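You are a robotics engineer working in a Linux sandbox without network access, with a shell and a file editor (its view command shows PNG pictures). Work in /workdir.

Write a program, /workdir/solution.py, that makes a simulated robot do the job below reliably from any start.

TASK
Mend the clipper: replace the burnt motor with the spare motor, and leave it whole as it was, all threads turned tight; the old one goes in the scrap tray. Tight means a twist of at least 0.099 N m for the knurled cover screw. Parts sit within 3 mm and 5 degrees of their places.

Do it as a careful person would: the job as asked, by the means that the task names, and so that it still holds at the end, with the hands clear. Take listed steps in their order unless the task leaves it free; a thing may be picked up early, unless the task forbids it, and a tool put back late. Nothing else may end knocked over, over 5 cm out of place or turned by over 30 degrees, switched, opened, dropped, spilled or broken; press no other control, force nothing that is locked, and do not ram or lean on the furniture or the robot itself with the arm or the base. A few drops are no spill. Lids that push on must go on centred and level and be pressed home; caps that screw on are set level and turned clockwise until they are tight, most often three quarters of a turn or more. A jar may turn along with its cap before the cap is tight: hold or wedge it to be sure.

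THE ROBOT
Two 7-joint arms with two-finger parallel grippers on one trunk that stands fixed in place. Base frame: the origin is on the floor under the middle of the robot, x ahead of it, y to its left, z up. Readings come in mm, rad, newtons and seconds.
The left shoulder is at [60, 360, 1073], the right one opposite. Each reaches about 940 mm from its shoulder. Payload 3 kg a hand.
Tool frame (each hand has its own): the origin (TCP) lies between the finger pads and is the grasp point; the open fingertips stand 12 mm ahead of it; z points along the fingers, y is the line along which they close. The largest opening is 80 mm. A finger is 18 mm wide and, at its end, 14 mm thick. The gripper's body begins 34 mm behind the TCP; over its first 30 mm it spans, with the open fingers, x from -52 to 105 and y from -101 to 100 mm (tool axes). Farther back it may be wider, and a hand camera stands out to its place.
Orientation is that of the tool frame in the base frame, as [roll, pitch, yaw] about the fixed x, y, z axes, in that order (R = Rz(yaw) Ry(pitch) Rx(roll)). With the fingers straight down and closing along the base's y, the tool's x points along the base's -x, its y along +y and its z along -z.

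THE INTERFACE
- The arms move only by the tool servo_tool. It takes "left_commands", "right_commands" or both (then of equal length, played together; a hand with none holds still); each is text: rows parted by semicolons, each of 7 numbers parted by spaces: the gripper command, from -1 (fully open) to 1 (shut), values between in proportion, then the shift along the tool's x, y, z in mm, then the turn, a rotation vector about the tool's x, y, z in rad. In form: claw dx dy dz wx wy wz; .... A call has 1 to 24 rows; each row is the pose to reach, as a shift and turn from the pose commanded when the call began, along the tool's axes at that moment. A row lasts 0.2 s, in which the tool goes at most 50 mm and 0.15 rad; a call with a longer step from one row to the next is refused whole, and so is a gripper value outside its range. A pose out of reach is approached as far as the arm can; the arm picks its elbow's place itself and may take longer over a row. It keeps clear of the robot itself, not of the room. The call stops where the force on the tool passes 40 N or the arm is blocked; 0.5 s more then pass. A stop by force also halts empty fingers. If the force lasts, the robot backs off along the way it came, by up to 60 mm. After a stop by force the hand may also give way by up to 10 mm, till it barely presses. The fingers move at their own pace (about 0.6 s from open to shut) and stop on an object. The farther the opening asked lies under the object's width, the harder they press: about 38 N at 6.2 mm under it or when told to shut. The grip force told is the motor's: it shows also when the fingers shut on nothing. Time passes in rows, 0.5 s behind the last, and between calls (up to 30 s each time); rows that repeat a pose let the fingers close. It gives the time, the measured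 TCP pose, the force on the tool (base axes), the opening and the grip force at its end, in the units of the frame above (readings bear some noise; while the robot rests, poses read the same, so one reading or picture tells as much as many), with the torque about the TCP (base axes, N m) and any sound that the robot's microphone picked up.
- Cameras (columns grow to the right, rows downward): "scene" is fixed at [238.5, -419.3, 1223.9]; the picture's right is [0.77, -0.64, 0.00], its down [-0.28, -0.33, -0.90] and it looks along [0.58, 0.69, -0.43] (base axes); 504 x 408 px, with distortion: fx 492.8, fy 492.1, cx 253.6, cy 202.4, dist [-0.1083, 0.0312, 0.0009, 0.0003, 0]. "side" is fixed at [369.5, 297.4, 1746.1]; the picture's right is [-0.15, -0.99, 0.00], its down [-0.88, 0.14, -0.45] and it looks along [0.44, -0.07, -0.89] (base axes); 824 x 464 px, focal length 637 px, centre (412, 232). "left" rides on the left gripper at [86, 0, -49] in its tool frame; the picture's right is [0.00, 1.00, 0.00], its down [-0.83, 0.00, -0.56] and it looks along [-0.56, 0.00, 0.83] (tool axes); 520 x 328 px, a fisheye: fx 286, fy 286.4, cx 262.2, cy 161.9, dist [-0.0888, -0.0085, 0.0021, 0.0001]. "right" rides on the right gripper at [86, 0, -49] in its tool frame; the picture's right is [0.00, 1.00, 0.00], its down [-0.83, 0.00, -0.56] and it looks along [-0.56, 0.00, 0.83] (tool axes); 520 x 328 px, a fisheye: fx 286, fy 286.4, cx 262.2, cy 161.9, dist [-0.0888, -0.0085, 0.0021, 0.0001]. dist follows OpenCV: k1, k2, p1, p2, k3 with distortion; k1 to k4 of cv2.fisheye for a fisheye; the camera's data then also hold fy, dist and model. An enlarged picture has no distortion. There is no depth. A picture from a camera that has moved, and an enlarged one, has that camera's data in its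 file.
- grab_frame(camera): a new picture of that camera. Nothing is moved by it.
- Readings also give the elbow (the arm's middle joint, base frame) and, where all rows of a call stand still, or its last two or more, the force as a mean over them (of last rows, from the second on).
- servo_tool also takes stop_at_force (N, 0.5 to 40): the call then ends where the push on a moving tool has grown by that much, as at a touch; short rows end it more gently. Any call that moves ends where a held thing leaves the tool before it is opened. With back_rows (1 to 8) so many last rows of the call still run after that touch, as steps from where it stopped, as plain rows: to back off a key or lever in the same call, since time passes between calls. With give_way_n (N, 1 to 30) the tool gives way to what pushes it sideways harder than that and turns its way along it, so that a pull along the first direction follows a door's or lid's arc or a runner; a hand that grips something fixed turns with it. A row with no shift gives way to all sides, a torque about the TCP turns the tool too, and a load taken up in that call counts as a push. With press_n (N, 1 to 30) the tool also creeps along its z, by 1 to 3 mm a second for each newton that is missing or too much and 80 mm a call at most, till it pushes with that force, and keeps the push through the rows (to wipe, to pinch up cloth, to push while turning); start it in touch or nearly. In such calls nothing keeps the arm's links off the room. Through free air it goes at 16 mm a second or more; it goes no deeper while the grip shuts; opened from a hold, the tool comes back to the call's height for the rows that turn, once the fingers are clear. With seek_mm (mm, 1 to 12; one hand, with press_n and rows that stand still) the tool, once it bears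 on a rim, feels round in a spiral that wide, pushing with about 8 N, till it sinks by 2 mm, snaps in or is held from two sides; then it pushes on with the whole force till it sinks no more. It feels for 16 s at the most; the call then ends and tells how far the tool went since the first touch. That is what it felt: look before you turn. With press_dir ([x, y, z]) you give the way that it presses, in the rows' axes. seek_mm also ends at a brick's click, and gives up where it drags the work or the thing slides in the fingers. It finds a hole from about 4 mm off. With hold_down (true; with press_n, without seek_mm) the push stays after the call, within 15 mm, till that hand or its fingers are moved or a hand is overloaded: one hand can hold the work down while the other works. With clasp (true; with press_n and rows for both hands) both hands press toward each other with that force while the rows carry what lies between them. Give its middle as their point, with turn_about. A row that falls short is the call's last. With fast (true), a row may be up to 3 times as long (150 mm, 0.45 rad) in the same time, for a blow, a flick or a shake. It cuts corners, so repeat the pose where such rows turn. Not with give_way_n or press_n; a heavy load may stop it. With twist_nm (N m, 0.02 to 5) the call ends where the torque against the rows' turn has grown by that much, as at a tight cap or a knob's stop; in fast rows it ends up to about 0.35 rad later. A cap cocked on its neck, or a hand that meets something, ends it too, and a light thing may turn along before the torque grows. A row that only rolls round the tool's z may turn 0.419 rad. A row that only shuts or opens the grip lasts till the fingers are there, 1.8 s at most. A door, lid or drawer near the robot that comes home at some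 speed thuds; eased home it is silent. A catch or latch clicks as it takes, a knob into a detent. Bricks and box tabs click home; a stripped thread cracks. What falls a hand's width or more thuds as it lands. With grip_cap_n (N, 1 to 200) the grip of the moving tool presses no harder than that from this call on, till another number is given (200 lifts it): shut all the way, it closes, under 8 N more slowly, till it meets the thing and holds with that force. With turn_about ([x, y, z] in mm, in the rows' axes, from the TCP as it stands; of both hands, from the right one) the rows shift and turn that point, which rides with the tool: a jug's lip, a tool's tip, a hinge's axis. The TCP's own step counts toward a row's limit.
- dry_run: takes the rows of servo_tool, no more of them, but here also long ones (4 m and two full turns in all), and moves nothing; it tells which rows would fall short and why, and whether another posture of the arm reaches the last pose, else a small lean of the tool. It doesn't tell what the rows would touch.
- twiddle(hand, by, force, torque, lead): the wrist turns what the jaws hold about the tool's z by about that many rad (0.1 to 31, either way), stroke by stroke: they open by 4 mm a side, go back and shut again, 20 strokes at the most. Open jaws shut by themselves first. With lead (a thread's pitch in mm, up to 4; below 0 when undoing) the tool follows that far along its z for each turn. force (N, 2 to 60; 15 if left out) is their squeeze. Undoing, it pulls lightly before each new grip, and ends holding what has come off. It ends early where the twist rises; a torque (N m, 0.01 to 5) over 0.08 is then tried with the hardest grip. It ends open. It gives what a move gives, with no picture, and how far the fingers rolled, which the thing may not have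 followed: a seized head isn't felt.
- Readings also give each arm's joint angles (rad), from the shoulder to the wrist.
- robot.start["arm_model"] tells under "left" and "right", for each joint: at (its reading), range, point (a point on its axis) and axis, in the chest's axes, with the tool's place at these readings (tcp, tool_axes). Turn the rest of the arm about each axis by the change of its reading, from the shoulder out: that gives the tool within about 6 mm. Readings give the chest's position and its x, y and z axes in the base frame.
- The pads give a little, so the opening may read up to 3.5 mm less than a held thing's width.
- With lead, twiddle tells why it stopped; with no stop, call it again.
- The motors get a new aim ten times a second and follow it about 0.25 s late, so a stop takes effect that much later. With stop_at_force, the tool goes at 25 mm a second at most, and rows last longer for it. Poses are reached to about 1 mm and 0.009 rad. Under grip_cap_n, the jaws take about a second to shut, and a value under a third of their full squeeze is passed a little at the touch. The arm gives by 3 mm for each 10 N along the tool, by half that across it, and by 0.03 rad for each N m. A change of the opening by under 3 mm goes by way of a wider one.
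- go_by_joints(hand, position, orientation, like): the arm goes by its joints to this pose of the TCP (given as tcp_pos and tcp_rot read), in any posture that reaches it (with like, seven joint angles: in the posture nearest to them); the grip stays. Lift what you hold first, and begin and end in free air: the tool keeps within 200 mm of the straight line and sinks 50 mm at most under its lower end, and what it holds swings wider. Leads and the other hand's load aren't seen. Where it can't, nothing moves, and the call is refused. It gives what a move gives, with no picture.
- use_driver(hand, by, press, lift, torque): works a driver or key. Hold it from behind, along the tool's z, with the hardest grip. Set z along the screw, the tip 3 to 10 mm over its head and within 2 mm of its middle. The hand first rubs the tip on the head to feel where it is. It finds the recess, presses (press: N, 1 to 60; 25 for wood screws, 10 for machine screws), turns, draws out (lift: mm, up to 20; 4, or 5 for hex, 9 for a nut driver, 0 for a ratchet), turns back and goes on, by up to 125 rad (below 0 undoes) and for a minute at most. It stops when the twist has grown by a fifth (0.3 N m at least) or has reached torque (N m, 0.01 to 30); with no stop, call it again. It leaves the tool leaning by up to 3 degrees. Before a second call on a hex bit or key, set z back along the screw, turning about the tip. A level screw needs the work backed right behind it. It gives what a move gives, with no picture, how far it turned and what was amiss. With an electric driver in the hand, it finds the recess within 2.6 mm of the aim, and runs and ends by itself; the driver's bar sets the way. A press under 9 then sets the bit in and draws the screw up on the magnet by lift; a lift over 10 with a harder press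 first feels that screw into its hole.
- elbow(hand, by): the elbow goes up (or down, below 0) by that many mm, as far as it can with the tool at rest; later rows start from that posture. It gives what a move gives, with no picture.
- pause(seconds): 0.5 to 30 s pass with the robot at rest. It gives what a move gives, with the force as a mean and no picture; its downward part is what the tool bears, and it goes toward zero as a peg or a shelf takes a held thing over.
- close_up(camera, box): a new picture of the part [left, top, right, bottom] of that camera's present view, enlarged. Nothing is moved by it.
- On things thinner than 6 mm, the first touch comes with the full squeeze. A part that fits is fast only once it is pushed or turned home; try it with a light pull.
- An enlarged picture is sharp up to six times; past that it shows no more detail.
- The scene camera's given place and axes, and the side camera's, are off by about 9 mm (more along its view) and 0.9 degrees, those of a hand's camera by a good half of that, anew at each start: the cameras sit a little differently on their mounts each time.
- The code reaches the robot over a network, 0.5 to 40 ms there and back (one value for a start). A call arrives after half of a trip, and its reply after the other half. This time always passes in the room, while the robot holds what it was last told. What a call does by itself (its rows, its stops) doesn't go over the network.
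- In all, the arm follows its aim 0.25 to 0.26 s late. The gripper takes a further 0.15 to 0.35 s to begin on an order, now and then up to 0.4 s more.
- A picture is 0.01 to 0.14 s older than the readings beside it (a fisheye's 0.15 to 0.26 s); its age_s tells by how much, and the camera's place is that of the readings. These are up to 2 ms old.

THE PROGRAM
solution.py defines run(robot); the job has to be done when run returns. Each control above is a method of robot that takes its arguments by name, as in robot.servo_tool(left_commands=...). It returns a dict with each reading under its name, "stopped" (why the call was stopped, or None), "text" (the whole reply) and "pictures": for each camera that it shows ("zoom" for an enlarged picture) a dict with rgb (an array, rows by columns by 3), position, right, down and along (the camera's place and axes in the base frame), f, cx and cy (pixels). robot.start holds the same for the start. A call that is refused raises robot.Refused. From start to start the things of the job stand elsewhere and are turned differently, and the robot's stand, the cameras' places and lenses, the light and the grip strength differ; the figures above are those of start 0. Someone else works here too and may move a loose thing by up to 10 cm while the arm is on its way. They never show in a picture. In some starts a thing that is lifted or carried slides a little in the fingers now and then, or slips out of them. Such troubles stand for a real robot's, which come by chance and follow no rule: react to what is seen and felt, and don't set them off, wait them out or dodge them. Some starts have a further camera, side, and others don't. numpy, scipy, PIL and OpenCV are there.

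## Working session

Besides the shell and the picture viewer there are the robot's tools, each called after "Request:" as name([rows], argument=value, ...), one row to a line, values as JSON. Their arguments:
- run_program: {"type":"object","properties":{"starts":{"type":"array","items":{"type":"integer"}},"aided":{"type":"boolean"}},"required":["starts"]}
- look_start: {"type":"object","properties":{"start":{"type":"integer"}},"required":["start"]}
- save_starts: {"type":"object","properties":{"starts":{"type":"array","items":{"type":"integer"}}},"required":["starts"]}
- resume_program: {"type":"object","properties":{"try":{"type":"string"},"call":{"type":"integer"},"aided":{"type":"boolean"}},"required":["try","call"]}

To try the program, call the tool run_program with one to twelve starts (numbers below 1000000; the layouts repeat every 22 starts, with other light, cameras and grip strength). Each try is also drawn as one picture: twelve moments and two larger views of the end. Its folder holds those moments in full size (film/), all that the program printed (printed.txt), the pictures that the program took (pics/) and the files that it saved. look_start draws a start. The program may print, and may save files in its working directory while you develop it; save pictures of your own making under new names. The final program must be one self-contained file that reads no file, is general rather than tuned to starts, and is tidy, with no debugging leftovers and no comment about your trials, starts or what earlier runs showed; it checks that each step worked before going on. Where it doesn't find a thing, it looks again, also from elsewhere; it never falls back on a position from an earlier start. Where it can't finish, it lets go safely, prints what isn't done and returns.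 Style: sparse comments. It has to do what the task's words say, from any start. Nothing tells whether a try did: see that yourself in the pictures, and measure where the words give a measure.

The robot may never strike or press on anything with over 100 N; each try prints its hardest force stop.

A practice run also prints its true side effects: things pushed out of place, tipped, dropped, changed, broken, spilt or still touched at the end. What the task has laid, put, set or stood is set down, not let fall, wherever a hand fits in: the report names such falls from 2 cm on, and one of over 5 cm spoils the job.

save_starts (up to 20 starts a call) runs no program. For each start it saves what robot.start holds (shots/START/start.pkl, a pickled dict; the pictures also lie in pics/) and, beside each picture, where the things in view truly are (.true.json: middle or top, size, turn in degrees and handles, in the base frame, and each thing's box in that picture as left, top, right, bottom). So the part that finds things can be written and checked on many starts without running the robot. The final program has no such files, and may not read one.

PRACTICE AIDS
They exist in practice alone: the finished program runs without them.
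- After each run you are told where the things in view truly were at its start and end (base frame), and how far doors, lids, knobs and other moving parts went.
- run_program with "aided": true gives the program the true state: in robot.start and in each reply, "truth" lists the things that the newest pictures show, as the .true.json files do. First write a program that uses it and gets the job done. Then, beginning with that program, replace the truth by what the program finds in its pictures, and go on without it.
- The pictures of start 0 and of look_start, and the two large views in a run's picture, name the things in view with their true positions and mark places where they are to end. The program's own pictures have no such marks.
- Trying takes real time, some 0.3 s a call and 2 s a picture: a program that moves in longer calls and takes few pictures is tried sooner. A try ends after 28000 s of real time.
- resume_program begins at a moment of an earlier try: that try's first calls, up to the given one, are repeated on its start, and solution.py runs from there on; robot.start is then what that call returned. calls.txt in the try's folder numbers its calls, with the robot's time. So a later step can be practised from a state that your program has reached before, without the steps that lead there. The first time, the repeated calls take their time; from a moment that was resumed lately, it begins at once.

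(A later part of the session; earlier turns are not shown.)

```bash
cd /workdir; cat src/1_geo.py src/2_vis.py
```

```text
"""Replaces the burnt motor of a hair clipper. Units: mm, rad, N, N m."""
import functools
import itertools
from dataclasses import dataclass

import cv2
import numpy as np
from scipy.optimize import least_squares
from scipy.spatial import ConvexHull
from scipy.spatial.transform import Rotation

X, Y, Z = np.eye(3)
DOWN = np.diag([-1., 1., -1.])
DEG = np.pi / 180
inv, norm = np.linalg.inv, np.linalg.norm


class Setback(Exception):
    """A step did not work and may be tried afresh."""


class Misfit(Setback):
    """A part does not go into its place as it is held."""


class Stuck(Exception):
    """The job cannot be finished."""


# Poses

def rot(v):
    return Rotation.from_rotvec(v).as_matrix()


def rotvec(R):
    return Rotation.from_matrix(R[:3, :3]).as_rotvec()


def frame(p=(0, 0, 0), R=np.eye(3)):
    T = np.eye(4)
    T[:3, 3], T[:3, :3] = p, R
    return T


def flat(x, y, z, yaw=0.0):
    return frame((x, y, z), rot(Z * yaw))


def moved(T, pts):
    return np.asarray(pts, float) @ T[:3, :3].T + T[:3, 3]


def shifted(T, d):
    return frame(d) @ T


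def nudged(T, x, about=(0, 0, 0)):
    """T shifted by x[:3] and turned by x[3:] fiftieths of a rad about one of its own points."""
    c = moved(T, about)
    return frame(c + x[:3], rot(np.asarray(x[3:]) / 50)) @ shifted(T, -c)


def heading(T):
    return np.arctan2(T[1, 0], T[0, 0])


def tilt(T):
    return np.arccos(np.clip(T[2, 2], -1, 1))


def wrap(a):
    return (a + np.pi) % (2 * np.pi) - np.pi


def gap(A, B):
    return norm(A[:3, 3] - B[:3, 3]), norm(rotvec(A[:3, :3].T @ B[:3, :3]))


def grid(*axes):
    return np.array(list(itertools.product(*axes)), float)


# Shapes

def turned(profile, n=24):
    """Points of a body of revolution about z; the profile lists (radius, z)."""
    a = np.arange(n) * 2 * np.pi / n
    return np.vstack([np.c_[r * np.cos(a), r * np.sin(a), np.full(n, z)] for r, z in profile])


def rounded(hx, hy, r, levels, n=6):
    """Points of a box with round upright corners; levels lists (inset, z)."""
    pts = []
    for k, (sx, sy) in enumerate(((1, 1), (-1, 1), (-1, -1), (1, -1))):
        for a in (k + np.arange(n + 1) / n) * np.pi / 2:
            pts += [(sx * (hx - r) + (r - d) * np.cos(a), sy * (hy - r) + (r - d) * np.sin(a), z) for d, z in levels]
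    return np.array(pts)


class Solid:
    """A convex piece with points along its edges. With weight 0 it only hides other pieces."""

    def __init__(self, pts, colour=None, weight=1.0, step=1.5):
        hull = ConvexHull(pts)
        self.pts, self.colour = pts[hull.vertices], colour
        self.lo, self.hi = pts.min(0), pts.max(0)
        self.inner = (self.lo + self.hi) / 2 + grid(*[(-0.25, 0, 0.25)] * 3) * (self.hi - self.lo)
        self.planes = np.unique(hull.equations.round(5), axis=0)
        rows = []
        for i, (tri, near) in enumerate(zip(hull.simplices, hull.neighbors)):
            for k, j in enumerate(near):
                n1, n2 = hull.equations[i, :3], hull.equations[j, :3]
                if i < j and n1 @ n2 < 0.99999 and weight:
                    a, b = pts[np.delete(tri, k)]
                    size = norm(b - a)
                    n = max(1, round(size / step))
                    rows += [[*(a + (b - a) * (m + 0.5) / n), *((b - a) / size), *n1, *n2, weight * size / n / step]
                             for m in range(n)]
        self.edges = np.array(rows).reshape(-1, 13)

    def hides(self, pts, eye):
        d0 = pts @ self.planes[:, :3].T + self.planes[:, 3]
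        slope = self.planes[:, :3] @ eye + self.planes[:, 3] - d0
        t = -d0 / np.where(np.abs(slope) < 1e-9, 1e-9, slope)
        enter = np.where(slope < 0, t, 0).max(1)
        leave = np.where(slope > 0, t, 1).min(1)
        return (leave - np.maximum(enter, 0)) * norm(eye - pts, axis=1) > 0.4


def unhidden(pts, eye, others):
    seen = np.ones(len(pts), bool)
    for solids, pose in others:
        back = inv(pose)
        for solid in solids:
            seen &= ~solid.hides(moved(back, pts), moved(back, eye))
    return seen


def visible_edges(solids, T, eye, others):
    """Points, tangents and weights of the outline and creases seen from eye, in the model's frame."""
    e = moved(inv(T), eye)
    out = []
    for s in solids:
        E = s.edges
        f1, f2 = (((e - E[:, :3]) * E[:, k:k + 3]).sum(1) > 0 for k in (6, 9))
        crease = f1 & f2 & ((E[:, 6:9] * E[:, 9:12]).sum(1) < 0.8)
        E = np.c_[E[:, :6], E[:, 12] * np.where(crease, 0.4, 1)][(f1 != f2) | crease]
        out.append(E[unhidden(E[:, :3], e, [([o for o in solids if o is not s], np.eye(4))])])
    E = np.vstack(out)
    E = E[unhidden(moved(T, E[:, :3]), eye, others)]
    return E[:, :3], E[:, 3:6], E[:, 6]


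# Pictures

class View:
    """A picture with its camera. A camera's views share mount, which corrects its given place,
    and mat_hue, from which colours are reckoned."""

    def __init__(self, pic, mount, mat_hue=(0, 0), hidden_by=()):
        self.pic, self.mount, self.mat_hue, self.hidden_by = pic, mount, mat_hue, list(hidden_by)
        self.rgb = np.asarray(pic['rgb'])
        self.given = frame(pic['position'], np.array([pic['right'], pic['down'], pic['along']], float).T)
        self.log = np.log(self.rgb.astype(np.float32) + 12)
        self.hue = cv2.GaussianBlur(self.log[..., ::2] - self.log[..., 1:2], (0, 0), 1)
        self.cache = {}

    @property
    def T(self):
        return self.given @ frame(self.mount[:3], rot(self.mount[3:] / 100))

    @property
    def eye(self):
        return self.T[:3, 3]

    def project(self, pts):
        return project(self.pic, self.T, pts)

    def inside(self, uv, margin=2):
        h, w = self.rgb.shape[:2]
        return ((uv > margin) & (uv < [w - 1 - margin, h - 1 - margin])).all(-1)

    def scale(self, p):
        return self.pic['f'] / norm(p - self.eye)

    def likeness(self, colour):
        if colour not in self.cache:
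            off = norm(self.hue - self.mat_hue - colour[:2], axis=2) / colour[2]
            self.cache[colour] = np.exp(-0.5 * off ** 2).astype(np.float32)
        return self.cache[colour]

    def tint(self, solids, T, others=(), shifts=np.zeros((1, 3))):
        """A factor up to 1 for how well the colours agree with the model, at each shift."""
        total, area = np.zeros(len(shifts)), 1e-9
        for solid in solids:
            pts = moved(T, solid.inner)
            pts = pts[unhidden(pts, self.eye, [*others, *self.hidden_by]) & self.inside(self.project(pts))]
            if solid.colour and len(pts):
                size = np.prod(np.sort(solid.hi - solid.lo)[1:])
                total += size * sample(self.likeness(solid.colour), self.project(pts + shifts[:, None])).mean(1)
                area += size
        return 0.35 + 0.65 * np.minimum(total / area / 0.5, 1)

    def slopes(self, blur):
        if blur not in self.cache:
            im = cv2.GaussianBlur(self.log, (0, 0), blur)
            grey = im.mean(2, keepdims=True)
            im = np.dstack([grey, 1.5 * (im[..., :1] - im[..., 2:]), 1.5 * (im[..., 1:2] - grey)])
            self.cache[blur] = [cv2.Sobel(im, cv2.CV_32F, *d, ksize=3, scale=blur * 2.5 / 8) for d in ((1, 0), (0, 1))]
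        return self.cache[blur]

    def strength(self, uv, normal, blur=1.3):
        """How plainly an edge with that normal shows at each pixel, 0 to 1."""
        gx, gy = (sample(g, uv) for g in self.slopes(blur))
        nx, ny = normal[..., :1], normal[..., 1:]
        across, along = ((gx * nx + gy * ny) ** 2).sum(-1), ((gy * nx - gx * ny) ** 2).sum(-1)
        e = np.sqrt(np.maximum(across - 2 * along, 0))
        return e / (e + 0.15)

    def contour(self, solids, T, others=()):
        P, t, w = visible_edges(solids, T, self.eye, [*others, *self.hidden_by])
        uv = self.project(moved(T, P))
        d = self.project(moved(T, P + t)) - uv
        size = norm(d, axis=1) + 1e-9
        keep = self.inside(uv, 4)
        w = w * np.minimum(size / self.scale(T[:3, 3]), 1)
        return P[keep], uv[keep], (np.c_[-d[:, 1], d[:, 0]] / size[:, None])[keep], w[keep]

    def agreement(self, solids, T, others, shifts, step):
        """How well edges and colours bear out the model at each of the shifts, which lie step apart."""
        P, _, normal, w = self.contour(solids, T, others)
        if len(P) < 8:
            return np.zeros(len(shifts))
        k = slice(None, None, len(P) // 150 + 1)
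        blur = max(1.3, round(1.2 * step * self.scale(T[:3, 3])) / 2)
        e = self.strength(self.project(moved(T, P[k]) + shifts[:, None]), normal[None, k], blur)
        return e @ w[k] / w[k].sum() * self.tint(solids, T, others, shifts)


def project(pic, T, pts):
    P = (np.asarray(pts, float) - T[:3, 3]) @ T[:3, :3]
    x = P[..., :2] / np.maximum(P[..., 2:], 1e-3)
    if pic.get('model') == 'fisheye':
        r = np.maximum(norm(x, axis=-1, keepdims=True), 1e-9)
        t = np.arctan(r)
        x = x * t * np.polyval([*pic['dist'][3::-1], 1], t * t) / r
    return x * [pic['f'], pic.get('fy', pic['f'])] + [pic['cx'] - 0.5, pic['cy'] - 0.5]


def sample(image, uv):
    return cv2.remap(image, np.ascontiguousarray(uv, np.float32), None, cv2.INTER_LINEAR)


def search(views, solids, poses, span, step, others=(), slides=(X, Y)):
    """Slides each pose along some axes. Returns (score, best pose) for each, the best first."""
    shifts, found = grid(*[np.arange(-span, span + step / 2, step)] * len(slides)) @ np.array(slides), []
    for T in poses:
        score = np.mean([view.agreement(solids, T, others, shifts, step) for view in views], axis=0)
        found.append((score.max(), shifted(T, shifts[score.argmax()])))
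    return sorted(found, key=lambda f: -f[0])


def match(views, solids, poses, span, step, others=(), slides=(X, Y), turns=(Z,), keep=3, about=(0, 0, 0)):
    """The best (score, pose) of a model that may slide along some axes and turn about others."""
    best, n = (0.0, poses[0]), len(slides)
    for _, T in search(views, solids, poses, span, step, others, slides)[:keep]:
        def pose(x, T=T):
            return nudged(T, [*(x[:n] @ np.array(slides)), *(x[n:] @ np.array(turns))], about)

        x, score = fit(lambda x: [(view, solids, pose(x), others) for view in views], [4] * n + [6] * len(turns),
                       (0.7 * step, 1, 0.6, 0.35, 0.25))
        score *= np.mean([view.tint(solids, pose(x), others) for view in views])
        if score > best[0]:
            best = (score, pose(x))
    return best


def fit(items, prior, reach=(2.0, 1.2, 0.7, 0.4, 0.25)):
    """Pulls model edges onto picture edges. items(x) lists (view, solids, pose, others) for parameters x,
    whose spreads prior gives. Returns x and the share of the edges that the pictures bear out."""
    n = len(prior)
    x, stiff, score = np.zeros(n), 1 / np.square(np.asarray(prior, float)), 0.0
    for sigma in reach:
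        found = []
        for view, solids, T, others in items(x):
            P, uv, normal, w = view.contour(solids, T, others)
            px = view.scale(T[:3, 3])
            s = np.linspace(-3, 3, 37) * max(sigma * px, 1.5)
            e = np.zeros((0, len(s)))
            if len(P):
                e = view.strength(uv[:, None] + normal[:, None] * s[:, None], normal[:, None])
            found.append((P, uv, normal / px, w, np.broadcast_to(s / px, e.shape), e))

        def offsets(x):
            return np.concatenate([((v.project(moved(T, P)) - uv) * normal).sum(1)
                                   for (v, _, T, _), (P, uv, normal, *_) in zip(items(x), found)])

        w, s, e = (np.concatenate([f[k] for f in found]) for k in (3, 4, 5))
        if len(w) < 8:
            return x, 0.0
        J = np.array([offsets(x + d * 0.05) for d in np.eye(n)]).T / 0.05
        before, after = np.roll(e, 1, 1), np.roll(e, -1, 1)
        peak = (e >= before) & (e > after)
        peak[:, [0, -1]] = False
        between = 0.5 * (before - after) / np.minimum(before + after - 2 * e, -1e-6)
        s = s + (s[:, 1:2] - s[:, :1]) * np.clip(between, -0.5, 0.5)
        dx = np.zeros(n)
        for _ in range(6):
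            like = peak * e ** 2 * np.exp(-0.5 * ((s - (J @ dx)[:, None]) / sigma) ** 2)
            total = like.sum(1) + 1e-9
            trust = w * total / (total + 0.1) / max(sigma, 0.5) ** 2
            dx = np.linalg.solve(J.T @ (J * trust[:, None]) + np.diag(stiff),
                                 J.T @ (trust * (like * s).sum(1) / total) - stiff * x)
        x = x + dx
        support = peak * np.minimum(e / 0.45, 1) * np.exp(-0.5 * ((s - (J @ dx)[:, None]) / 0.45) ** 2)
        score = float(w @ support.max(1) / w.sum())
    items(x)
    return x, score
```

```bash
cd /workdir; cat src/3_parts.py src/4_arm.py
```

```text
# The things of the job. Each has x toward the comb and its origin under its middle.

# Colours: log(red / green) and log(blue / green) against those of the mat, and their spread.
MAT, STEEL, CREAM, BROWN = (0.0, 0.0, 0.07), (0.16, -0.14, 0.08), (0.24, -0.26, 0.13), (0.38, -0.3, 0.16)
BLUE, RED, BRASS, YELLOW = (-0.15, 0.26, 0.13), (0.88, -0.07, 0.33), (0.45, -0.85, 0.4), (0.39, -1.3, 0.45)


@dataclass
class Grip:
    """A way to take a part from above or, with a face, from any side."""
    axis: np.ndarray  # along which the fingers close
    point: tuple
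    width: float
    play: float = 15  # how much wider the fingers open
    lift: float = 2  # how much higher they may take it
    roll: float = 0  # how far they may lean sideways, in degrees
    cost: float = 0
    face: tuple = None  # half the size of what the pads can bear on


class Part:
    """rests: its other ways to lie. turn: the least turn about z after which it looks the same."""

    def __init__(self, name, solids, grips=(), rests=(), turn=2 * np.pi):
        self.name, self.solids, self.grips, self.turn = name, solids, grips, turn
        self.rests = [np.eye(3)] + [rot(np.array(r) * DEG) for r in rests]
        self.pts = np.vstack([s.pts for s in solids])
        self.lo, self.hi = self.pts.min(0), self.pts.max(0)
        self.middle, self.size = (self.lo + self.hi) / 2, max(self.hi - self.lo)
        self.boxes = [(s.lo, s.hi) for s in solids]
        self.skin = np.vstack([grid(*[np.linspace(a, b, int((b - a) / 9) + 2) for a, b in zip(*box)])
                               for box in self.boxes])

    def resting(self, R, x, y, floor):
        """The pose with orientation R and the middle over (x, y), lying on the height floor."""
        T = shifted(frame(R=R), (x, y, 0) - R @ self.middle)
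        return shifted(T, Z * (floor - moved(T, self.pts)[:, 2].min()))


def block(x, y, z, colour=None, **options):
    return Solid(grid(x, y, z), colour, **options)


def ring(r, z, x=0.0, weight=1.0):
    return Solid(turned([(r, z - 0.02), (r, z + 0.02)]) + X * x, weight=weight, step=1)


def motor(can, cap):
    arc = np.linspace(-1, 1, 7) * np.arcsin(10 / 13.5)
    section = [(s * 13.5 * np.cos(a), 10 + 13.5 * np.sin(a)) for s in (1, -1) for a in arc]
    rods = [turned([(r, a), (r, b)], 12)[:, [2, 0, 1]] + Z * 10 for r, a, b in ((1, 19, 29), (3.9, 29, 37))]
    return [Solid(np.array([(x, *p) for x in (-14, 19) for p in section]), can),
            Solid(np.array([(x, *p) for x in (-19, -14) for p in section]), cap),
            Solid(rods[0], weight=0.5), Solid(rods[1], BRASS)]


def cover_solids(at=(0, 0, 0)):
    shoulder = [(11 * (1 - np.cos(a)), 13.3 + 14.6 * np.sin(a)) for a in np.linspace(0, np.pi / 2, 7)]
    return [Solid(rounded(85, 22.8, 12.4, [(0, 0), *shoulder]) + at, RED, step=4),
            Solid(grid((30.1, 51.7), (-5.72, 5.72), (27.7, 29.25)) + at)]


def screw_head(at=(0, 0, 0)):
    return Solid(turned([(7.85, 11.1), (7.85, 20.1), (7.05, 20.9)]) + at, BRASS, step=1)


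MOTOR_GRIPS = [Grip(Y, (0, 0, 15), 27, lift=4, roll=14), Grip(Y, (0, 0, 21), 27, play=10, roll=14, cost=10),
               Grip(X, (9, 0, 15), 56, lift=4, cost=24), Grip(Y, (0, 0, 10), 27, play=10, roll=40, face=(12, 0, 2)),
               Grip(X, (9, 0, 10), 56, play=10, face=(0, 3, 3)), Grip(Z, (0, 0, 10), 20, play=10, face=(12, 8, 0))]
MOTOR_RESTS = [(90, 0, 0), (-90, 0, 0), (0, -90, 0)]
BOX_RESTS = [(0, 90, 0), (90, 0, 0), (180, 0, 0)]

SCREW = Part('screw', [screw_head(), Solid(turned([(2, 0.5), (2, 11)], 12), step=1)],
             [Grip(Y, (0, 0, 24.5), 16, lift=0), Grip(Y, (0, 0, 15.8), 16, play=10, face=(1, 0, 4.5))],
             [(0, 90, 0), (180, 0, 0)], turn=0)
COVER = Part('cover', cover_solids(),
             [*[Grip(Y, (x, 0, 17), 46, cost=abs(x) / 4) for x in (0, 20, 40)],
              Grip(Y, (0, 0, 8), 46, roll=15, face=(12, 0, 8)), Grip(Z, (0, 0, 14), 28, roll=15, face=(12, 12, 0))],
             [(90, 0, 0), (-90, 0, 0)])
CLAMP = Part('clamp', [block((-6.6, 6.6), (-17.3, 17.3), (20.8, 23.5), BLUE),
                       block((-6.6, 6.6), (-5.9, 5.9), (23.5, 31.7), BLUE),
                       *[block((-6.6, 6.6), (s * 14.4, s * 17.3), (0, 20.8), BLUE) for s in (1, -1)]],
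             [Grip(Y, (0, 0, 24.5), 35), Grip(X, (0, 0, 33.2), 13.2, play=4, lift=0, cost=20),
              Grip(Y, (0, 0, 13), 35, play=10, face=(6, 0, 10)), Grip(X, (0, 0, 25), 13.2, play=10, face=(0, 9, 5)),
              Grip(Y, (0, 0, 27.7), 11.8, play=8, cost=10, face=(6, 0, 4))], BOX_RESTS, turn=np.pi)
YOKE = Part('yoke', [block((-6, 6), (-13, 13), (15, 24), CREAM),
                     *[block((-6, 6), (s * 4.5, s * 13), (0, 15), CREAM) for s in (1, -1)]],
            [Grip(Y, (0, 0, 22.5), 26), Grip(Y, (0, 0, 13), 26, play=10, face=(6, 0, 11)),
             Grip(X, (0, 0, 14), 12, play=10, face=(0, 12, 10))], BOX_RESTS, turn=np.pi)
BURNT = Part('burnt motor', motor(BROWN, None), MOTOR_GRIPS, MOTOR_RESTS)
SPARE = Part('spare motor', motor(STEEL, STEEL), MOTOR_GRIPS, MOTOR_RESTS)
STAND = Part('screw stand', [Solid(turned([(14, 0), (14, 4)]), STEEL), Solid(turned([(8, 4), (8, 16)]), STEEL),
                             ring(3.9, 16.05)], turn=0)
TRAY = Part('scrap tray', [Solid(rounded(55, 45, 8, [(2, 0), (0, 22)]), YELLOW, step=3)], turn=np.pi)
TRAY.boxes = [(np.array(a), np.array(b)) for a, b in (
    ((-55, -45, 0), (55, 45, 4)), ((-55, -45, 0), (-49, 45, 22)), ((49, -45, 0), (55, 45, 22)),
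    ((-55, -45, 0), (55, -39, 22)), ((-55, 39, 0), (55, 45, 22)))]

# The clipper's origin is on the mat, under the middle of the motor's can.
SEATS = {BURNT: (0, 0, 12), SPARE: (0, 0, 12), CLAMP: (0, 0, 12), YOKE: (33, 0, 12),
         COVER: (-15, 0, 21), SCREW: (-29, 0, 38)}
JIG = block((-114.3, 111.7), (-33.2, 33.2), (0, 6.5), step=4)
CLOSED = [screw_head(SEATS[SCREW]), *cover_solids(SEATS[COVER])]
BODY = Part('clipper', [Solid(turned([(4.95, 33.5), (4.95, 43.3)]) - X * 29, BRASS, step=1), ring(3.2, 43.35, -29),
                        Solid(rounded(85.2, 22.7, 11, [(4, 9), (0, 16), (0, 20.7)]) - X * 15, weight=0.6, step=3)])
BODY.boxes = [(np.array(a), np.array(b)) for a, b in (
    ((-115, -34, 0), (112, 34, 15)), ((-101, -23, 0), (100, 23, 20.5)), ((-101, -20, 0), (-38, 20, 28)),
    ((48, -23, 0), (100, 23, 27)), ((-34, -5, 0), (-24, 5, 44)))]
PITCH, THREAD = 0.7, 4.3
CARD_LEAN, CARD_HEIGHT = 27 * DEG, 300


# Arms

SHOULDER = {'left': np.array([60., 360., 1073.]), 'right': np.array([60., -360., 1073.])}
WRIST_MIDDLE = {'left': -0.785, 'right': 0.785}
CAMERA = frame((86, 0, -49), np.array([[0, 1, 0], [-0.8272, 0, -0.5619], [-0.5619, 0, 0.8272]]).T)


def tool(p, yaw, pitch=0.0):
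    """Fingers down, the camera behind the heading yaw. A pitch over 0 raises the camera."""
    return frame(p, rot(Z * yaw) @ DOWN @ rot(Y * pitch))


def aimed_at(p, yaw, pitch, distance):
    T = tool((0, 0, 0), yaw, pitch)
    return shifted(T, p - moved(T @ CAMERA, Z * distance))


def finger_solids(opening):
    return [Solid(np.vstack([grid((-10, 10), s * (opening / 2 + np.array([-0.5, 16])), (13, -10)),
                             grid((-12, 12), s * (opening / 2 + np.array([2, 32])), (-45,))]), weight=0)
            for s in (1, -1)]


def finger_points(opening):
    return np.vstack([grid((-9, 0, 9), s * (opening / 2 + np.array(y)), z)
                      for s in (1, -1) for y, z in (((0, 7, 14), (12, 0, -12)), ((10, 26), (-22,)))])


HAND_POINTS = np.vstack([
    grid((-21, 0, 21), np.arange(-100, 101, 10), (-34,)),
    grid((-24, 24), np.arange(-100, 101, 20), (-70, -105)),
    grid((-52, -40, -28), (-20, 0, 20), (-46, -85)),
    grid((-60, 60), (-90, 0, 90), (-125, -200)),
    [(x, y, z) for x, z in ((76, -58), (97, -45), (110, -65), (90, -86)) for y in (-13, 0, 13)]])


class Arm:
    def __init__(self, robot, side):
        self.robot, self.side = robot, side
        self.reply, self.lens = robot.start, robot.start['pictures'][side]
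        self.aim, self.opening = self.pose, 80.0
        self.part = self.grasp = self.grip = None
        self.mount, self.mat_hue, self.offsets = np.zeros(6), np.zeros(2), []

    def read(self, name):
        return self.reply[f'{self.side}_{name}']

    @property
    def pose(self):
        return frame(self.read('tcp_pos'), Rotation.from_euler('xyz', self.read('tcp_rot')).as_matrix())

    @property
    def width(self):
        return self.read('gripper_width')

    def points(self):
        """The hand and what it holds, in the tool's frame."""
        held = [moved(inv(self.grasp), self.part.skin)] if self.part else []
        return np.vstack([HAND_POINTS, finger_points(self.width), *held])

    def split(self, T):
        """The tool's lean from the vertical, its yaw as the wrist can take it, and the wrist's share of that."""
        axis = np.cross(-Z, T[:3, 2])
        lean = axis * np.arctan2(norm(axis), -T[2, 2]) / max(norm(axis), 1e-9)
        out = T[:3, 3] - 207 * T[:3, 2] - SHOULDER[self.side]
        middle = np.arctan2(out[1], out[0]) + WRIST_MIDDLE[self.side]
        share = wrap(heading(rot(-lean) @ T[:3, :3] @ DOWN) - middle)
        return lean, middle + share, share

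    def spare_reach(self, T):
        out = T[:3, 3] - 207 * T[:3, 2] - SHOULDER[self.side]
        across = out - T[:3, 2] * (out @ T[:3, 2])
        return 714 - norm(out - 88 * across / norm(across))

    def reaches(self, T):
        return self.spare_reach(T) > 0 and abs(self.split(T)[2]) < 2.7

    def line(self, A, B, step, turn=0.14):
        (lean0, yaw0, _), (lean1, yaw1, _) = self.split(A), self.split(B)
        n = int(max(gap(A, B)[0] / step, (abs(yaw1 - yaw0) + norm(lean1 - lean0)) / turn)) + 1
        return [frame(A[:3, 3] + t * (B - A)[:3, 3],
                      rot(lean0 + t * (lean1 - lean0)) @ rot(Z * (yaw0 + t * (yaw1 - yaw0))) @ DOWN)
                for t in np.arange(1, n + 1) / n]

    def play(self, rows, **options):
        """Plays (opening, pose) rows in one call and tells why it stopped, if it did."""
        text = []
        for opening, T in rows:
            D = inv(self.aim) @ T
            text.append(' '.join(f'{v:.4f}' for v in (1 - opening / 40, *D[:3, 3], *rotvec(D))))
        self.reply = self.robot.servo_tool(**{f'{self.side}_commands': '; '.join(text)}, **options)
        self.opening, self.aim = rows[-1]
        off, turn = gap(self.aim, self.pose)
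        if self.reply['stopped'] or off > 12 or turn > 0.12:
            self.aim = self.pose
        return self.reply['stopped']

    def follow(self, poses, step=45.0, **options):
        while poses:
            rows = [T for A, B in zip([self.aim, *poses], poses) for T in self.line(A, B, step)]
            why = self.play([(self.opening, T) for T in rows[:20]], **options)
            if why:
                return why
            poses = rows[20:]

    def go(self, T, step=30.0, **options):
        return self.follow([T, T], step, **options)

    def lower(self, T, force=3.0, step=2.0):
        """Goes toward T until something is touched."""
        return self.follow([T], step, stop_at_force=force)

    def seek(self):
        """Feels round for the hole under what is held, and sinks into it."""
        self.play([(self.opening, self.aim)] * 2, press_n=6, seek_mm=4, press_dir=[float(v) for v in -self.aim[2, :3]])
        self.aim = self.pose

    def rise(self, height, step=15.0):
        return self.follow([shifted(self.aim, Z * height)], step)

    def settle(self, T, within=0.6):
        """Corrects the command until the measured pose is T."""
        for _ in range(6):
            now = self.pose
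            d, w = (T - now)[:3, 3], rotvec(T[:3, :3] @ now[:3, :3].T)
            if norm(d * [1, 1, 0.5]) < within and norm(w) < 0.018 * within:
                break
            gain = 1 if norm(d) > 1.5 else 0.7
            if self.follow([frame(self.aim[:3, 3] + gain * d, rot(gain * w) @ self.aim[:3, :3])], 10):
                break
        self.aim = self.pose

    def jaws(self, opening):
        self.play([(opening, self.aim)] * 2)

    def rest(self, seconds=0.5):
        self.reply = self.robot.pause(seconds=seconds)

    def load(self):
        self.rest(1.0)
        return -self.read('mean force')[2]

    def photo(self, p=None, half=None):
        """The whole picture, or an enlarged one of half mm around the point p."""
        self.rest()
        pose = self.pose
        eye = pose @ CAMERA @ frame(self.mount[:3], rot(self.mount[3:] / 100))
        if p is None:
            pic = dict(self.robot.grab_frame(camera=self.side)['pictures'][self.side])
        else:
            size = np.array(self.lens['rgb'].shape[1::-1])
            h = min(half * self.lens['f'] / norm(p - eye[:3, 3]), size.min() / 2 - 1)
            centre = np.clip(project(self.lens, eye, p), h, size - h)
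            reply = self.robot.close_up(camera=self.side, box=[float(v) for v in (*(centre - h), *(centre + h))])
            pic = dict(reply['pictures']['zoom'])
        # The camera's given place and the tool's reading differ by a steady offset.
        self.offsets.append(pic['position'] - (pose @ CAMERA)[:3, 3])
        pic['position'] = pic['position'] - np.median(self.offsets, axis=0)
        held = [(self.part.solids, pose @ inv(self.grasp))] if self.part else []
        return View(pic, self.mount, self.mat_hue, [(finger_solids(self.width), pose), *held])
```

```bash
cd /workdir; cat src/5_bench.py; cat src/x_log.py src/x_quick.py; cat lab.py; cat lg py build.sh
```

```text
# What is known of the bench

CELL = 2.5
XS, YS = np.arange(350, 1100, CELL), np.arange(-620, 780, CELL)
PLAN = grid(XS, YS, [0]).reshape(len(XS), len(YS), 3)


def from_above(view, image, z):
    """An image of this view, laid onto the plan at the height z."""
    return sample(image, view.project(PLAN + Z * z))


def patches(mask, least):
    n, labels, stats, _ = cv2.connectedComponentsWithStats(mask.astype(np.uint8))
    order = np.argsort(-stats[:, cv2.CC_STAT_AREA])
    return [labels == i for i in order if i and stats[i, cv2.CC_STAT_AREA] * CELL ** 2 > least]


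def cells(pts):
    i = np.round((pts[..., :2] - PLAN[0, 0, :2]) / CELL).astype(int)
    return tuple(np.moveaxis(np.clip(i, 0, np.array(PLAN.shape[:2]) - 1), -1, 0))


def learn_mat_hue(view):
    hue = view.hue[view.log.mean(2) > np.percentile(view.log, 25)]
    blueness = hue[:, 1] - hue[:, 0]
    view.mat_hue[:] = np.median(hue[blueness > np.percentile(blueness, 80)], axis=0)


def spot_clipper(view):
    """The best (score, pose) of the closed clipper among the red patches, at any likely bench height."""
    level, found = 780, [(0.0, None)]
    for patch in patches(from_above(view, view.likeness(RED), level) > 0.4, 3000)[:6]:
        pts = PLAN[patch] + Z * level
        along = np.linalg.svd(pts - pts.mean(0), full_matrices=False)[2][0]
        ray, yaw = pts.mean(0) - view.eye, np.arctan2(along[1], along[0])
        poses = [flat(*(view.eye + ray * (z + 35 - view.eye[2]) / ray[2] - Z * 35), yaw + back + turn) @ frame(X * 15)
                 for z in range(620, 870, 15) for back in (0, np.pi) for turn in (-0.06, 0, 0.06)]
        found += search([view], [*CLOSED, JIG], poses, 12, 3)[:1]
    return max(found, key=lambda f: f[0])


def calibrate(views, T, loose):
    """Fits the camera's mount, and the closed clipper's pose if loose, to its views. Returns (score, pose)."""
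    mount, marks = views[0].mount, np.array([(-29, 0, 59), (36.7, 0, 50), (15, 0, 50)])
    spread = np.array([4, 4, 4, 0.7, 0.7, 0.7] + [30 if loose else 0.1] * 4)
    sights = []
    for view in views:
        _, B = match([view], [*CLOSED, JIG], [T], 14, 1.25, keep=1)
        sights.append(view.project(moved(B, marks)))

    def pose(x):
        mount[:] = x[:6]
        return nudged(T, [*x[6:9], 0, 0, x[9]])

    def misfit(x):
        pts = moved(pose(x), marks)
        return np.concatenate([(v.project(pts) - uv).ravel() / v.scale(pts[0]) / 0.5
                               for v, uv in zip(views, sights)] + [x / spread])

    first = least_squares(misfit, np.r_[mount, np.zeros(4)], loss='soft_l1', f_scale=2).x

    def items(x):
        B = pose(first + x)
        return [(v, CLOSED[::2], B, [(CLOSED[1:2], B)]) for v in views]

    x, score = fit(items, spread, (1, 0.6, 0.4, 0.25, 0.25))
    return score, pose(first + x)


def coloured_spots(views, part, region):
    """The few points of a region round which all views show the part's colour."""
    like, found = 1.0, []
    for view in views:
        blur = 0.3 * np.median(part.hi - part.lo) * view.scale(region.mean(0))
        image = cv2.GaussianBlur(view.likeness(part.solids[0].colour), (0, 0), blur)
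        like = like * sample(image, view.project(region[:, None]))[:, 0]
    least = max(0.1 * like.max(), 0.06 ** len(views))
    while like.max() > least and len(found) < 4:
        found.append(region[like.argmax()])
        like[norm(region - found[-1], axis=1) < 14] = 0
    return found


def tumbled(views, part, p, others):
    """The best (score, pose) of a part that may lie at any angle near p."""
    step = 20 * DEG
    poses = [frame(p, rot(Z * yaw) @ rot(Y * lean) @ rot(Z * spin)) @ frame(-part.middle)
             for lean in np.arange(0, 3.2 if part.size < 50 else 1.5, step)
             for yaw in np.linspace(0, 2 * np.pi, int(17 * abs(np.sin(lean))) + 1, endpoint=False)
             for spin in np.arange(0, max(part.turn, 0.1), step)]
    best = search(views, part.solids, poses, 8, 4, others, (X, Y, Z))[:20]
    poses = [nudged(T, [0, 0, 0, *w], part.middle) for _, T in best for w in grid(*[(-6, 0, 6)] * 3)]
    return match(views, part.solids, poses, 2, 2, others, (X, Y, Z), (X, Y, Z), 8, part.middle)


def distance(pts, boxes):
    return np.min([np.maximum(lo - pts, pts - hi).max(-1).min(-1) for lo, hi in boxes], axis=0)


class Bench:
    def __init__(self):
        self.z, self.poses, self.card, self.mat = None, {}, [], None

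    def chart(self, views):
        """Maps the free mat and the instruction card."""
        self.mat = np.zeros(PLAN.shape[:2], bool)
        for view in views:
            self.mat |= from_above(view, view.likeness(MAT), self.z) > 0.4
        self.mat = cv2.morphologyEx(self.mat.astype(np.uint8), cv2.MORPH_CLOSE, np.ones((3, 3))) > 0
        self.mat = np.any(patches(self.mat, 20000), axis=0)
        light = from_above(views[0], views[0].log.mean(2), self.z)
        pale = from_above(views[0], views[0].likeness((0.17, -0.17, 0.12)), self.z) > 0.3
        bright = pale & (light > np.median(light[self.mat]) + 0.25)
        for card in patches(cv2.morphologyEx(bright.astype(np.uint8), cv2.MORPH_OPEN, np.ones((3, 3))), 15000)[:1]:
            first = card.argmax(0)
            on_mat = card.any(0) & self.mat[first - 6, np.arange(len(YS))]
            if on_mat.sum() < 20:
                continue
            x, y = XS[first[on_mat]], YS[on_mat]
            slope = max(np.arange(-0.4, 0.4, 0.005), key=lambda k: (abs(x - k * y - np.median(x - k * y)) < 2).sum())
            foot = flat(np.median(x - slope * y) - CELL, 0, self.z, -np.arctan(slope))
            pts = moved(inv(foot), PLAN[card])
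            side = pts[pts[:, 0] < 100, 1]
            box = np.array([0, side.min() - CELL, -100]), np.array([300, side.max(), CARD_HEIGHT])
            self.card = [([box], foot @ frame(R=rot(Y * CARD_LEAN)))]

    def clearance(self, pts, skip=()):
        """How far a set of points, or each of several sets, stays from the mat and all things."""
        things = [(part.boxes, T) for part, T in self.poses.items() if part not in skip] + self.card
        return np.min([pts[..., 2].min(-1) - self.z] + [distance(moved(inv(T), pts), boxes) for boxes, T in things], axis=0)

    def room(self, skip):
        """For each cell of the plan, the distance to the nearest thing or the mat's edge."""
        free = self.mat.astype(np.uint8)
        for part, T in self.poses.items():
            if part is not skip:
                corners = moved(T, np.vstack([grid(*zip(*box)) for box in part.boxes]))
                cv2.fillConvexPoly(free, cv2.convexHull(np.column_stack(cells(corners)[::-1]).astype(np.int32)), 0)
        return cv2.distanceTransform(free, cv2.DIST_L2, 5) * CELL

    def around(self, part):
        """The things that may hide this part."""
        p = self.poses.get(part)
        return [(other.solids[:1] if other is BODY else other.solids, T) for other, T in self.poses.items()
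                if other not in (part, TRAY) and (p is None or gap(p, T)[0] < 150)]

    def in_tray(self, p):
        return TRAY in self.poses and (abs(moved(inv(self.poses[TRAY]), p)) < (46, 36, 26)).all()

    def recheck(self, view, part, span=24):
        """Looks for a part near its known pose and notes where it is."""
        T = self.poses[part]
        turns = [nudged(T, [0, 0, 0, 0, 0, a], part.middle) for a in ((0,) if part.turn == 0 or span < 8 else (-6, 0, 6))]
        score, T = match([view], part.solids, turns, span, 1 if span < 8 else 2, self.around(part), keep=2,
                         about=part.middle)
        if score > 0.42:
            self.poses[part] = T
        return score > 0.42

    def refit_clipper(self, views):
        """Notes how the open clipper lies in its jig. The parts that sit in it go along."""
        was, others = self.poses[BODY], self.around(BODY)
        first = match(views[:1], BODY.solids, [was], 6, 1, others)[1]

        def pose(x):
            return nudged(first, [*x[:3], 0, 0, x[3]])

        x, score = fit(lambda x: [(v, BODY.solids, pose(x), others) for v in views], (3, 3, 1, 3), (1.5, 1, 0.6, 0.35, 0.25))
        if score > 0.45:
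            change = pose(x * (1, 1, 0, 1)) @ inv(was)
            self.poses.update({part: change @ T for part, T in self.poses.items() if part is BODY or self.fitted(part)})
        return score > 0.45

    def fitted(self, part):
        return part in SEATS and part in self.poses and gap(self.poses[part], self.poses[BODY] @ frame(SEATS[part]))[0] < 8

    def any_way(self, part, p, step):
        """The poses in which a part may lie at p."""
        floor = self.z + 4 * self.in_tray(p)
        return [part.resting(rot(Z * yaw) @ R, *p[:2], floor) for i, R in enumerate(part.rests)
                for yaw in np.arange(0, max(2 * np.pi if i else part.turn, 0.1), step)]

    def identify(self, views, part, p, region=None):
        """Looks for a part that lies flat near p, or in any way in a region, and notes where it is."""
        self.poses.pop(part, None)
        others = self.around(part)
        best = match(views, part.solids, self.any_way(part, p, 10 * DEG), 18, 2, others, keep=5, about=part.middle)
        if best[0] < 0.68 and part.grips:
            odd = [tumbled(views, part, q, others) for q in coloured_spots(views, part, region)]
            best = max([best] + [(score - 0.04, T) for score, T in odd], key=lambda f: f[0])
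        if best[0] > 0.5:
            self.poses[part] = best[1]
        return best[0] > 0.5

    def candidates(self, view, part):
        """Places that show this part's colour and shape, the likeliest first."""
        height = (part.hi - part.lo).min() / 2
        like = from_above(view, view.likeness(part.solids[0].colour), self.z + height)
        blur = 0.4 * np.sqrt(np.prod(part.hi[:2] - part.lo[:2])) / CELL
        (xx, xy), (_, yy) = map(np.gradient, np.gradient(cv2.GaussianBlur(like, (0, 0), blur)))
        peak = -((xx + yy) / 2 + np.hypot((xx - yy) / 2, xy)) * blur ** 2
        table = np.zeros(peak.shape, np.uint8)
        cv2.fillConvexPoly(table, cv2.convexHull(np.argwhere(self.mat)[:, ::-1].astype(np.int32)), 1)
        peak *= (peak == cv2.dilate(peak, np.ones((9, 9)))) & (cv2.dilate(table, np.ones((21, 21))) > 0)
        found = []
        for i in np.argsort(-peak, axis=None)[:20]:
            p = PLAN.reshape(-1, 3)[i] + Z * (self.z + height)
            if peak.flat[i] > 0.01 and len(found) < 6 and self.clearance(p[None], (part, TRAY, STAND)) > 0:
                found += search([view], part.solids, self.any_way(part, p, 20 * DEG), 12, 3)[:1]
        return [moved(T, part.middle) for _, T in sorted(found, key=lambda f: -f[0])]




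# ---- development logging ----
import pickle, time, sys, os, traceback
np.set_printoptions(precision=2, suppress=True, linewidth=170)
LOG = dict(call=0, t=0.0, truth={}, n=0, job=None)
PARTS = (SCREW, COVER, CLAMP, YOKE, BURNT, SPARE, STAND, TRAY, BODY)
TRUE_NAME = {SCREW: 'knurled cover screw', COVER: 'clipper cover', CLAMP: 'motor clamp', YOKE: 'drive yoke', BURNT: 'burnt motor', SPARE: 'spare motor', STAND: 'screw stand', TRAY: 'scrap tray', BODY: 'hair clipper body'}
import builtins
def say(*a):
    with open('log.txt', 'a') as f: builtins.print(f"[{LOG['call']:4d} {LOG['t']:4.0f}]", *a, file=f)
def print(*a):
    say('PRINT', *a); builtins.print(f"[{LOG['call']}]", *[str(x)[:200] for x in a], flush=True)
class Proxy:
    def __init__(s, robot):
        s._r, s.start, s.Refused = robot, robot.start, robot.Refused
    def __getattr__(s, name):
        def call(**kw):
            r = getattr(s._r, name)(**kw)
            LOG['call'] += 1; LOG['t'] = r.get('time_s', LOG['t'])
            if r.get('pictures'): LOG['truth'] = {t['name']: t for t in r.get('truth', [])}
            side = 'right' if 'right_commands' in kw or kw.get('hand') == 'right' else 'left'
            if r.get('stopped') or r.get('heard'):
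                say('   !', side, np.array(r[side + '_tcp_pos']), 'w', r[side + '_gripper_width'], (r.get('stopped') or '')[:110], '| heard ' + str(r['heard']) if r.get('heard') else '', r.get('fingers rolled', ''))
            for line in r.get('text', '').split('\n'):
                if 'short' in line or 'out of reach' in line: say('   ?', line[:200])
            return r
        return call
def true_text(part):
    t = LOG['truth'].get(TRUE_NAME[part])
    return f"true {t.get('centre', t.get('top'))} {t.get('yaw')} tilt {t.get('tilt')}" if t else ''
_match, _calibrate, _photo, _load = match, calibrate, Arm.photo, Arm.load
def match(views, solids, poses, span, step, others=(), *a, **kw):
    t0 = time.process_time(); view = views[-1]
    score, T = _match(views, solids, poses, span, step, others, *a, **kw)
    part = next((p for p in PARTS if p.solids is solids), None)
    if part:
        d = (moved(T, part.middle) - moved(poses[0], part.middle))
        say(f"   see {sys._getframe(1).f_code.co_name} {part.name} {score:.2f} at {moved(T, part.middle + X * (0.6 if part is BODY else 0))} yaw {heading(T) / DEG:.1f} tilt {np.arccos(min(T[2, 2], 1)) / DEG:.1f} {true_text(part)} ({time.process_time() - t0:.1f}s) pic {view.call}")
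        name = lambda s: next((p.name for p in PARTS if p.solids is s), None)
        with open('matches.pkl', 'ab') as f:
            pickle.dump(dict(call=view.call, calls=[v.call for v in views], a=a, part=part.name, poses=poses[:20], span=span, step=step, others=[(name(s), P) for s, P in others], kw=kw, score=score, T=T, who=sys._getframe(1).f_code.co_name, truth=LOG['truth'].get(TRUE_NAME[part])), f)
    return score, T
def calibrate(views, T, loose):
    score, T = _calibrate(views, T, loose)
    say(f'   cal {len(views)} {score:.2f} {T[:3, 3]} {heading(T) / DEG:.1f} mount {views[0].mount} {true_text(BODY)}')
    return score, T
def photo(self, p=None, half=None):
    v = _photo(self, p, half); v.call = LOG['call']
    with open('views.pkl', 'ab') as f:
        pickle.dump(dict(call=v.call, side=self.side, pic={k: x for k, x in v.pic.items() if k != 'rgb'}, mount=self.mount.copy(), hue=self.mat_hue.copy(), width=self.width, pose=self.pose, truth=LOG['truth'], held=(self.part.name, self.grasp) if self.part else None), f)
    return v
def load(self):
    w = _load(self); say(f'   load {w:.2f}'); return w
Arm.photo, Arm.load = photo, load
_identify = Bench.identify
def identify(self, views, part, p, region=None):
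    with open('finds.pkl', 'ab') as f:
        pickle.dump(dict(calls=[v.call for v in views], part=part.name, p=p, region=region.astype(np.float32), z=self.z, poses={q.name: T for q, T in self.poses.items()}, truth=LOG['truth'].get(TRUE_NAME[part])), f)
    return _identify(self, views, part, p, region)
Bench.identify = identify
_refit = Bench.refit_clipper
def refit(self, views):
    ok = _refit(self, views); T = self.poses[BODY]; say('   refit', ok, T[:3, 3], f'{heading(T) / DEG:.1f}', true_text(BODY), [v.call for v in views]); return ok
Bench.refit_clipper = refit
def traced(name, text):
    inner = getattr(Job, name)
    def outer(self, *a, **k):
        LOG['job'] = self
        if text: say(name, text(self, *a, **k))
        t0 = time.process_time()
        r = inner(self, *a, **k)
        if name == 'plan':
            if r[0]:
                q = r[0]; T = q[3] @ q[1]; lean, yaw, _ = q[0].split(T)
                say(f'plan {a[0].name} {r[1]:.0f}: {q[0].side} grasp {q[1][:3, 3]} lean {norm(lean) / DEG:.0f} yaw {yaw / DEG:.0f} goal {q[3][:3, 3]} {heading(q[3]) / DEG:.0f} spare {q[0].spare_reach(T):.0f} hand {self.bench.clearance(moved(T, HAND_POINTS), [a[0]]):.0f} ({time.process_time() - t0:.1f}s)')
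            else: say('plan', a[0].name, 'none', f'({time.process_time() - t0:.1f}s)')
        if name == 'over_screw': say('   arc', r[0], round(r[1] / DEG), round(r[2] / DEG))
        if name == 'check_grasp' and r: say('   slid; grasp now', a[0].grasp[:3, 3], 'w', a[0].width)
        if name == 'take_hold': say('   holds w', a[0].width, 'grip', a[0].read('gripper_force'), 'at', a[0].pose[:3, 3])
        if name == 'survey':
            for (box,), C in self.bench.card: say('   card', moved(C, [0, box[0][1], 0]), moved(C, [0, box[1][1], 0]))
            pickle.dump((self.bench.z, {p.name: T for p, T in self.bench.poses.items()}, self.bench.card, self.bench.mat), open('bench.pkl', 'wb'))
        return r
    setattr(Job, name, outer)
for n in ('plan', 'over_screw', 'take_hold', 'survey', 'check_grasp'): traced(n, None)
traced('hunt', lambda s, p, *a, **k: p.name); traced('pick', lambda s, a, p, *r: f'{a.side} {p.name}'); traced('put', lambda s, a, g, pl: f'{a.part.name} {pl.__name__} tcp {(g @ a.grasp)[:3, 3]}')
traced('unscrew', lambda s: ''); traced('tighten', lambda s: '')
_run = run
def run(robot):
    try: _run(Proxy(robot))
    except Exception: say(traceback.format_exc()); builtins.print('CRASH', traceback.format_exc()[-400:])
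    say('end')


def coloured_spots(*a): return []
import pickle, glob, sys, time
sys.path.insert(0,'/workdir')
for f in sorted(glob.glob('/workdir/src/[0-9]_*.py')): exec(compile(open(f).read(), f, 'exec'))
from dev import *
def load(path):
    shots, truth = pickle.load(open(path + '/shots.pkl', 'rb'))
    mounts = {'l': np.zeros(6), 'r': np.zeros(6)}; V = {}; hues = mounts['hues'] = {'l': np.zeros(2), 'r': np.zeros(2)}
    for tag, pic, T, w, off in shots:
        v = View(pic, mounts['r' if tag[0] == 'r' else 'l'], hues['r' if tag[0] == 'r' else 'l'], [(finger_solids(w), T)]); v.tool = T; v.off = off
        V.setdefault(tag, []).append(v)
    return V, truth, mounts
import os
PARTS = {p.name: p for p in (SCREW, COVER, CLAMP, YOKE, BURNT, SPARE, STAND, TRAY, BODY)}
TRUE_NAME = {SCREW: 'knurled cover screw', COVER: 'clipper cover', CLAMP: 'motor clamp', YOKE: 'drive yoke', BURNT: 'burnt motor', SPARE: 'spare motor', STAND: 'screw stand', TRAY: 'scrap tray', BODY: 'hair clipper body'}
def unpickle(f):
    out = []
    with open(f, 'rb') as h:
        while True:
            try: out.append(pickle.load(h))
            except EOFError: return out
class Run:
    def __init__(s, run, start):
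        s.dir = f'/workdir/runs/{run:03d}_start{start}'
        s.views = {v['call']: v for v in unpickle(s.dir + '/views.pkl')}
        fs = sorted((f for f in glob.glob(s.dir + '/pics/*.png') if not os.path.basename(f).startswith('000')), key=lambda f: int(os.path.basename(f).split('_')[0]))
        s.files = dict(zip(s.views, fs[-len(s.views):]))
        s.matches = unpickle(s.dir + '/matches.pkl')
    def view(s, call):
        v = s.views[call]; f = s.files[call]
        pic = dict(v['pic'], rgb=cv2.imread(f)[:, :, ::-1].copy())
        w = View(pic, v['mount'].copy(), v['hue'], [(finger_solids(v['width']), v['pose'])]); w.tool = v['pose']; w.info = v
        return w
def recal(R):
    cs = [c for c in R.views if c < 27 and R.files[c].endswith('zoom.png') and R.views[c]['side'] == 'left'][:6]
    mount = R.views[[c for c in R.views if c > cs[-1]][0]]['mount'].copy(); old = mount.copy()
    V = [R.view(c) for c in cs]
    for v in V: v.mount = mount
    s, body = calibrate(V, pickle.load(open(R.dir + '/bench.pkl', 'rb'))[1]['clipper'], True)
    print('recal', round(s, 2), old, '->', mount, body[:3, 3])
    return mount, body
#!/bin/sh
# lg run start from to : compact log
sed -e 's/stopped in row [0-9]* (\(left\|right\) hand): the force on the tool changed.*asked[^|]*/touch /; s/stopped in row [0-9]* (\(left\|right\) hand): //; s/  */ /g; s/\[ /[/g; s/ \]/]/g; s/ ([0-9.]*s)//' /workdir/runs/$1_start$2/log.txt | awk -v a=${3:-0} -v b=${4:-99999} '{n=substr($1,2)+0} n>=a && n<=b' | cut -c1-${5:-190}
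#!/bin/sh
cd /workdir; rm -f v/a.png; PYTHONPATH=/workdir:$PYTHONPATH exec python3 "$@"
#!/bin/sh
cd /workdir; cat "$@" > solution.py; python3 -m py_compile solution.py
```

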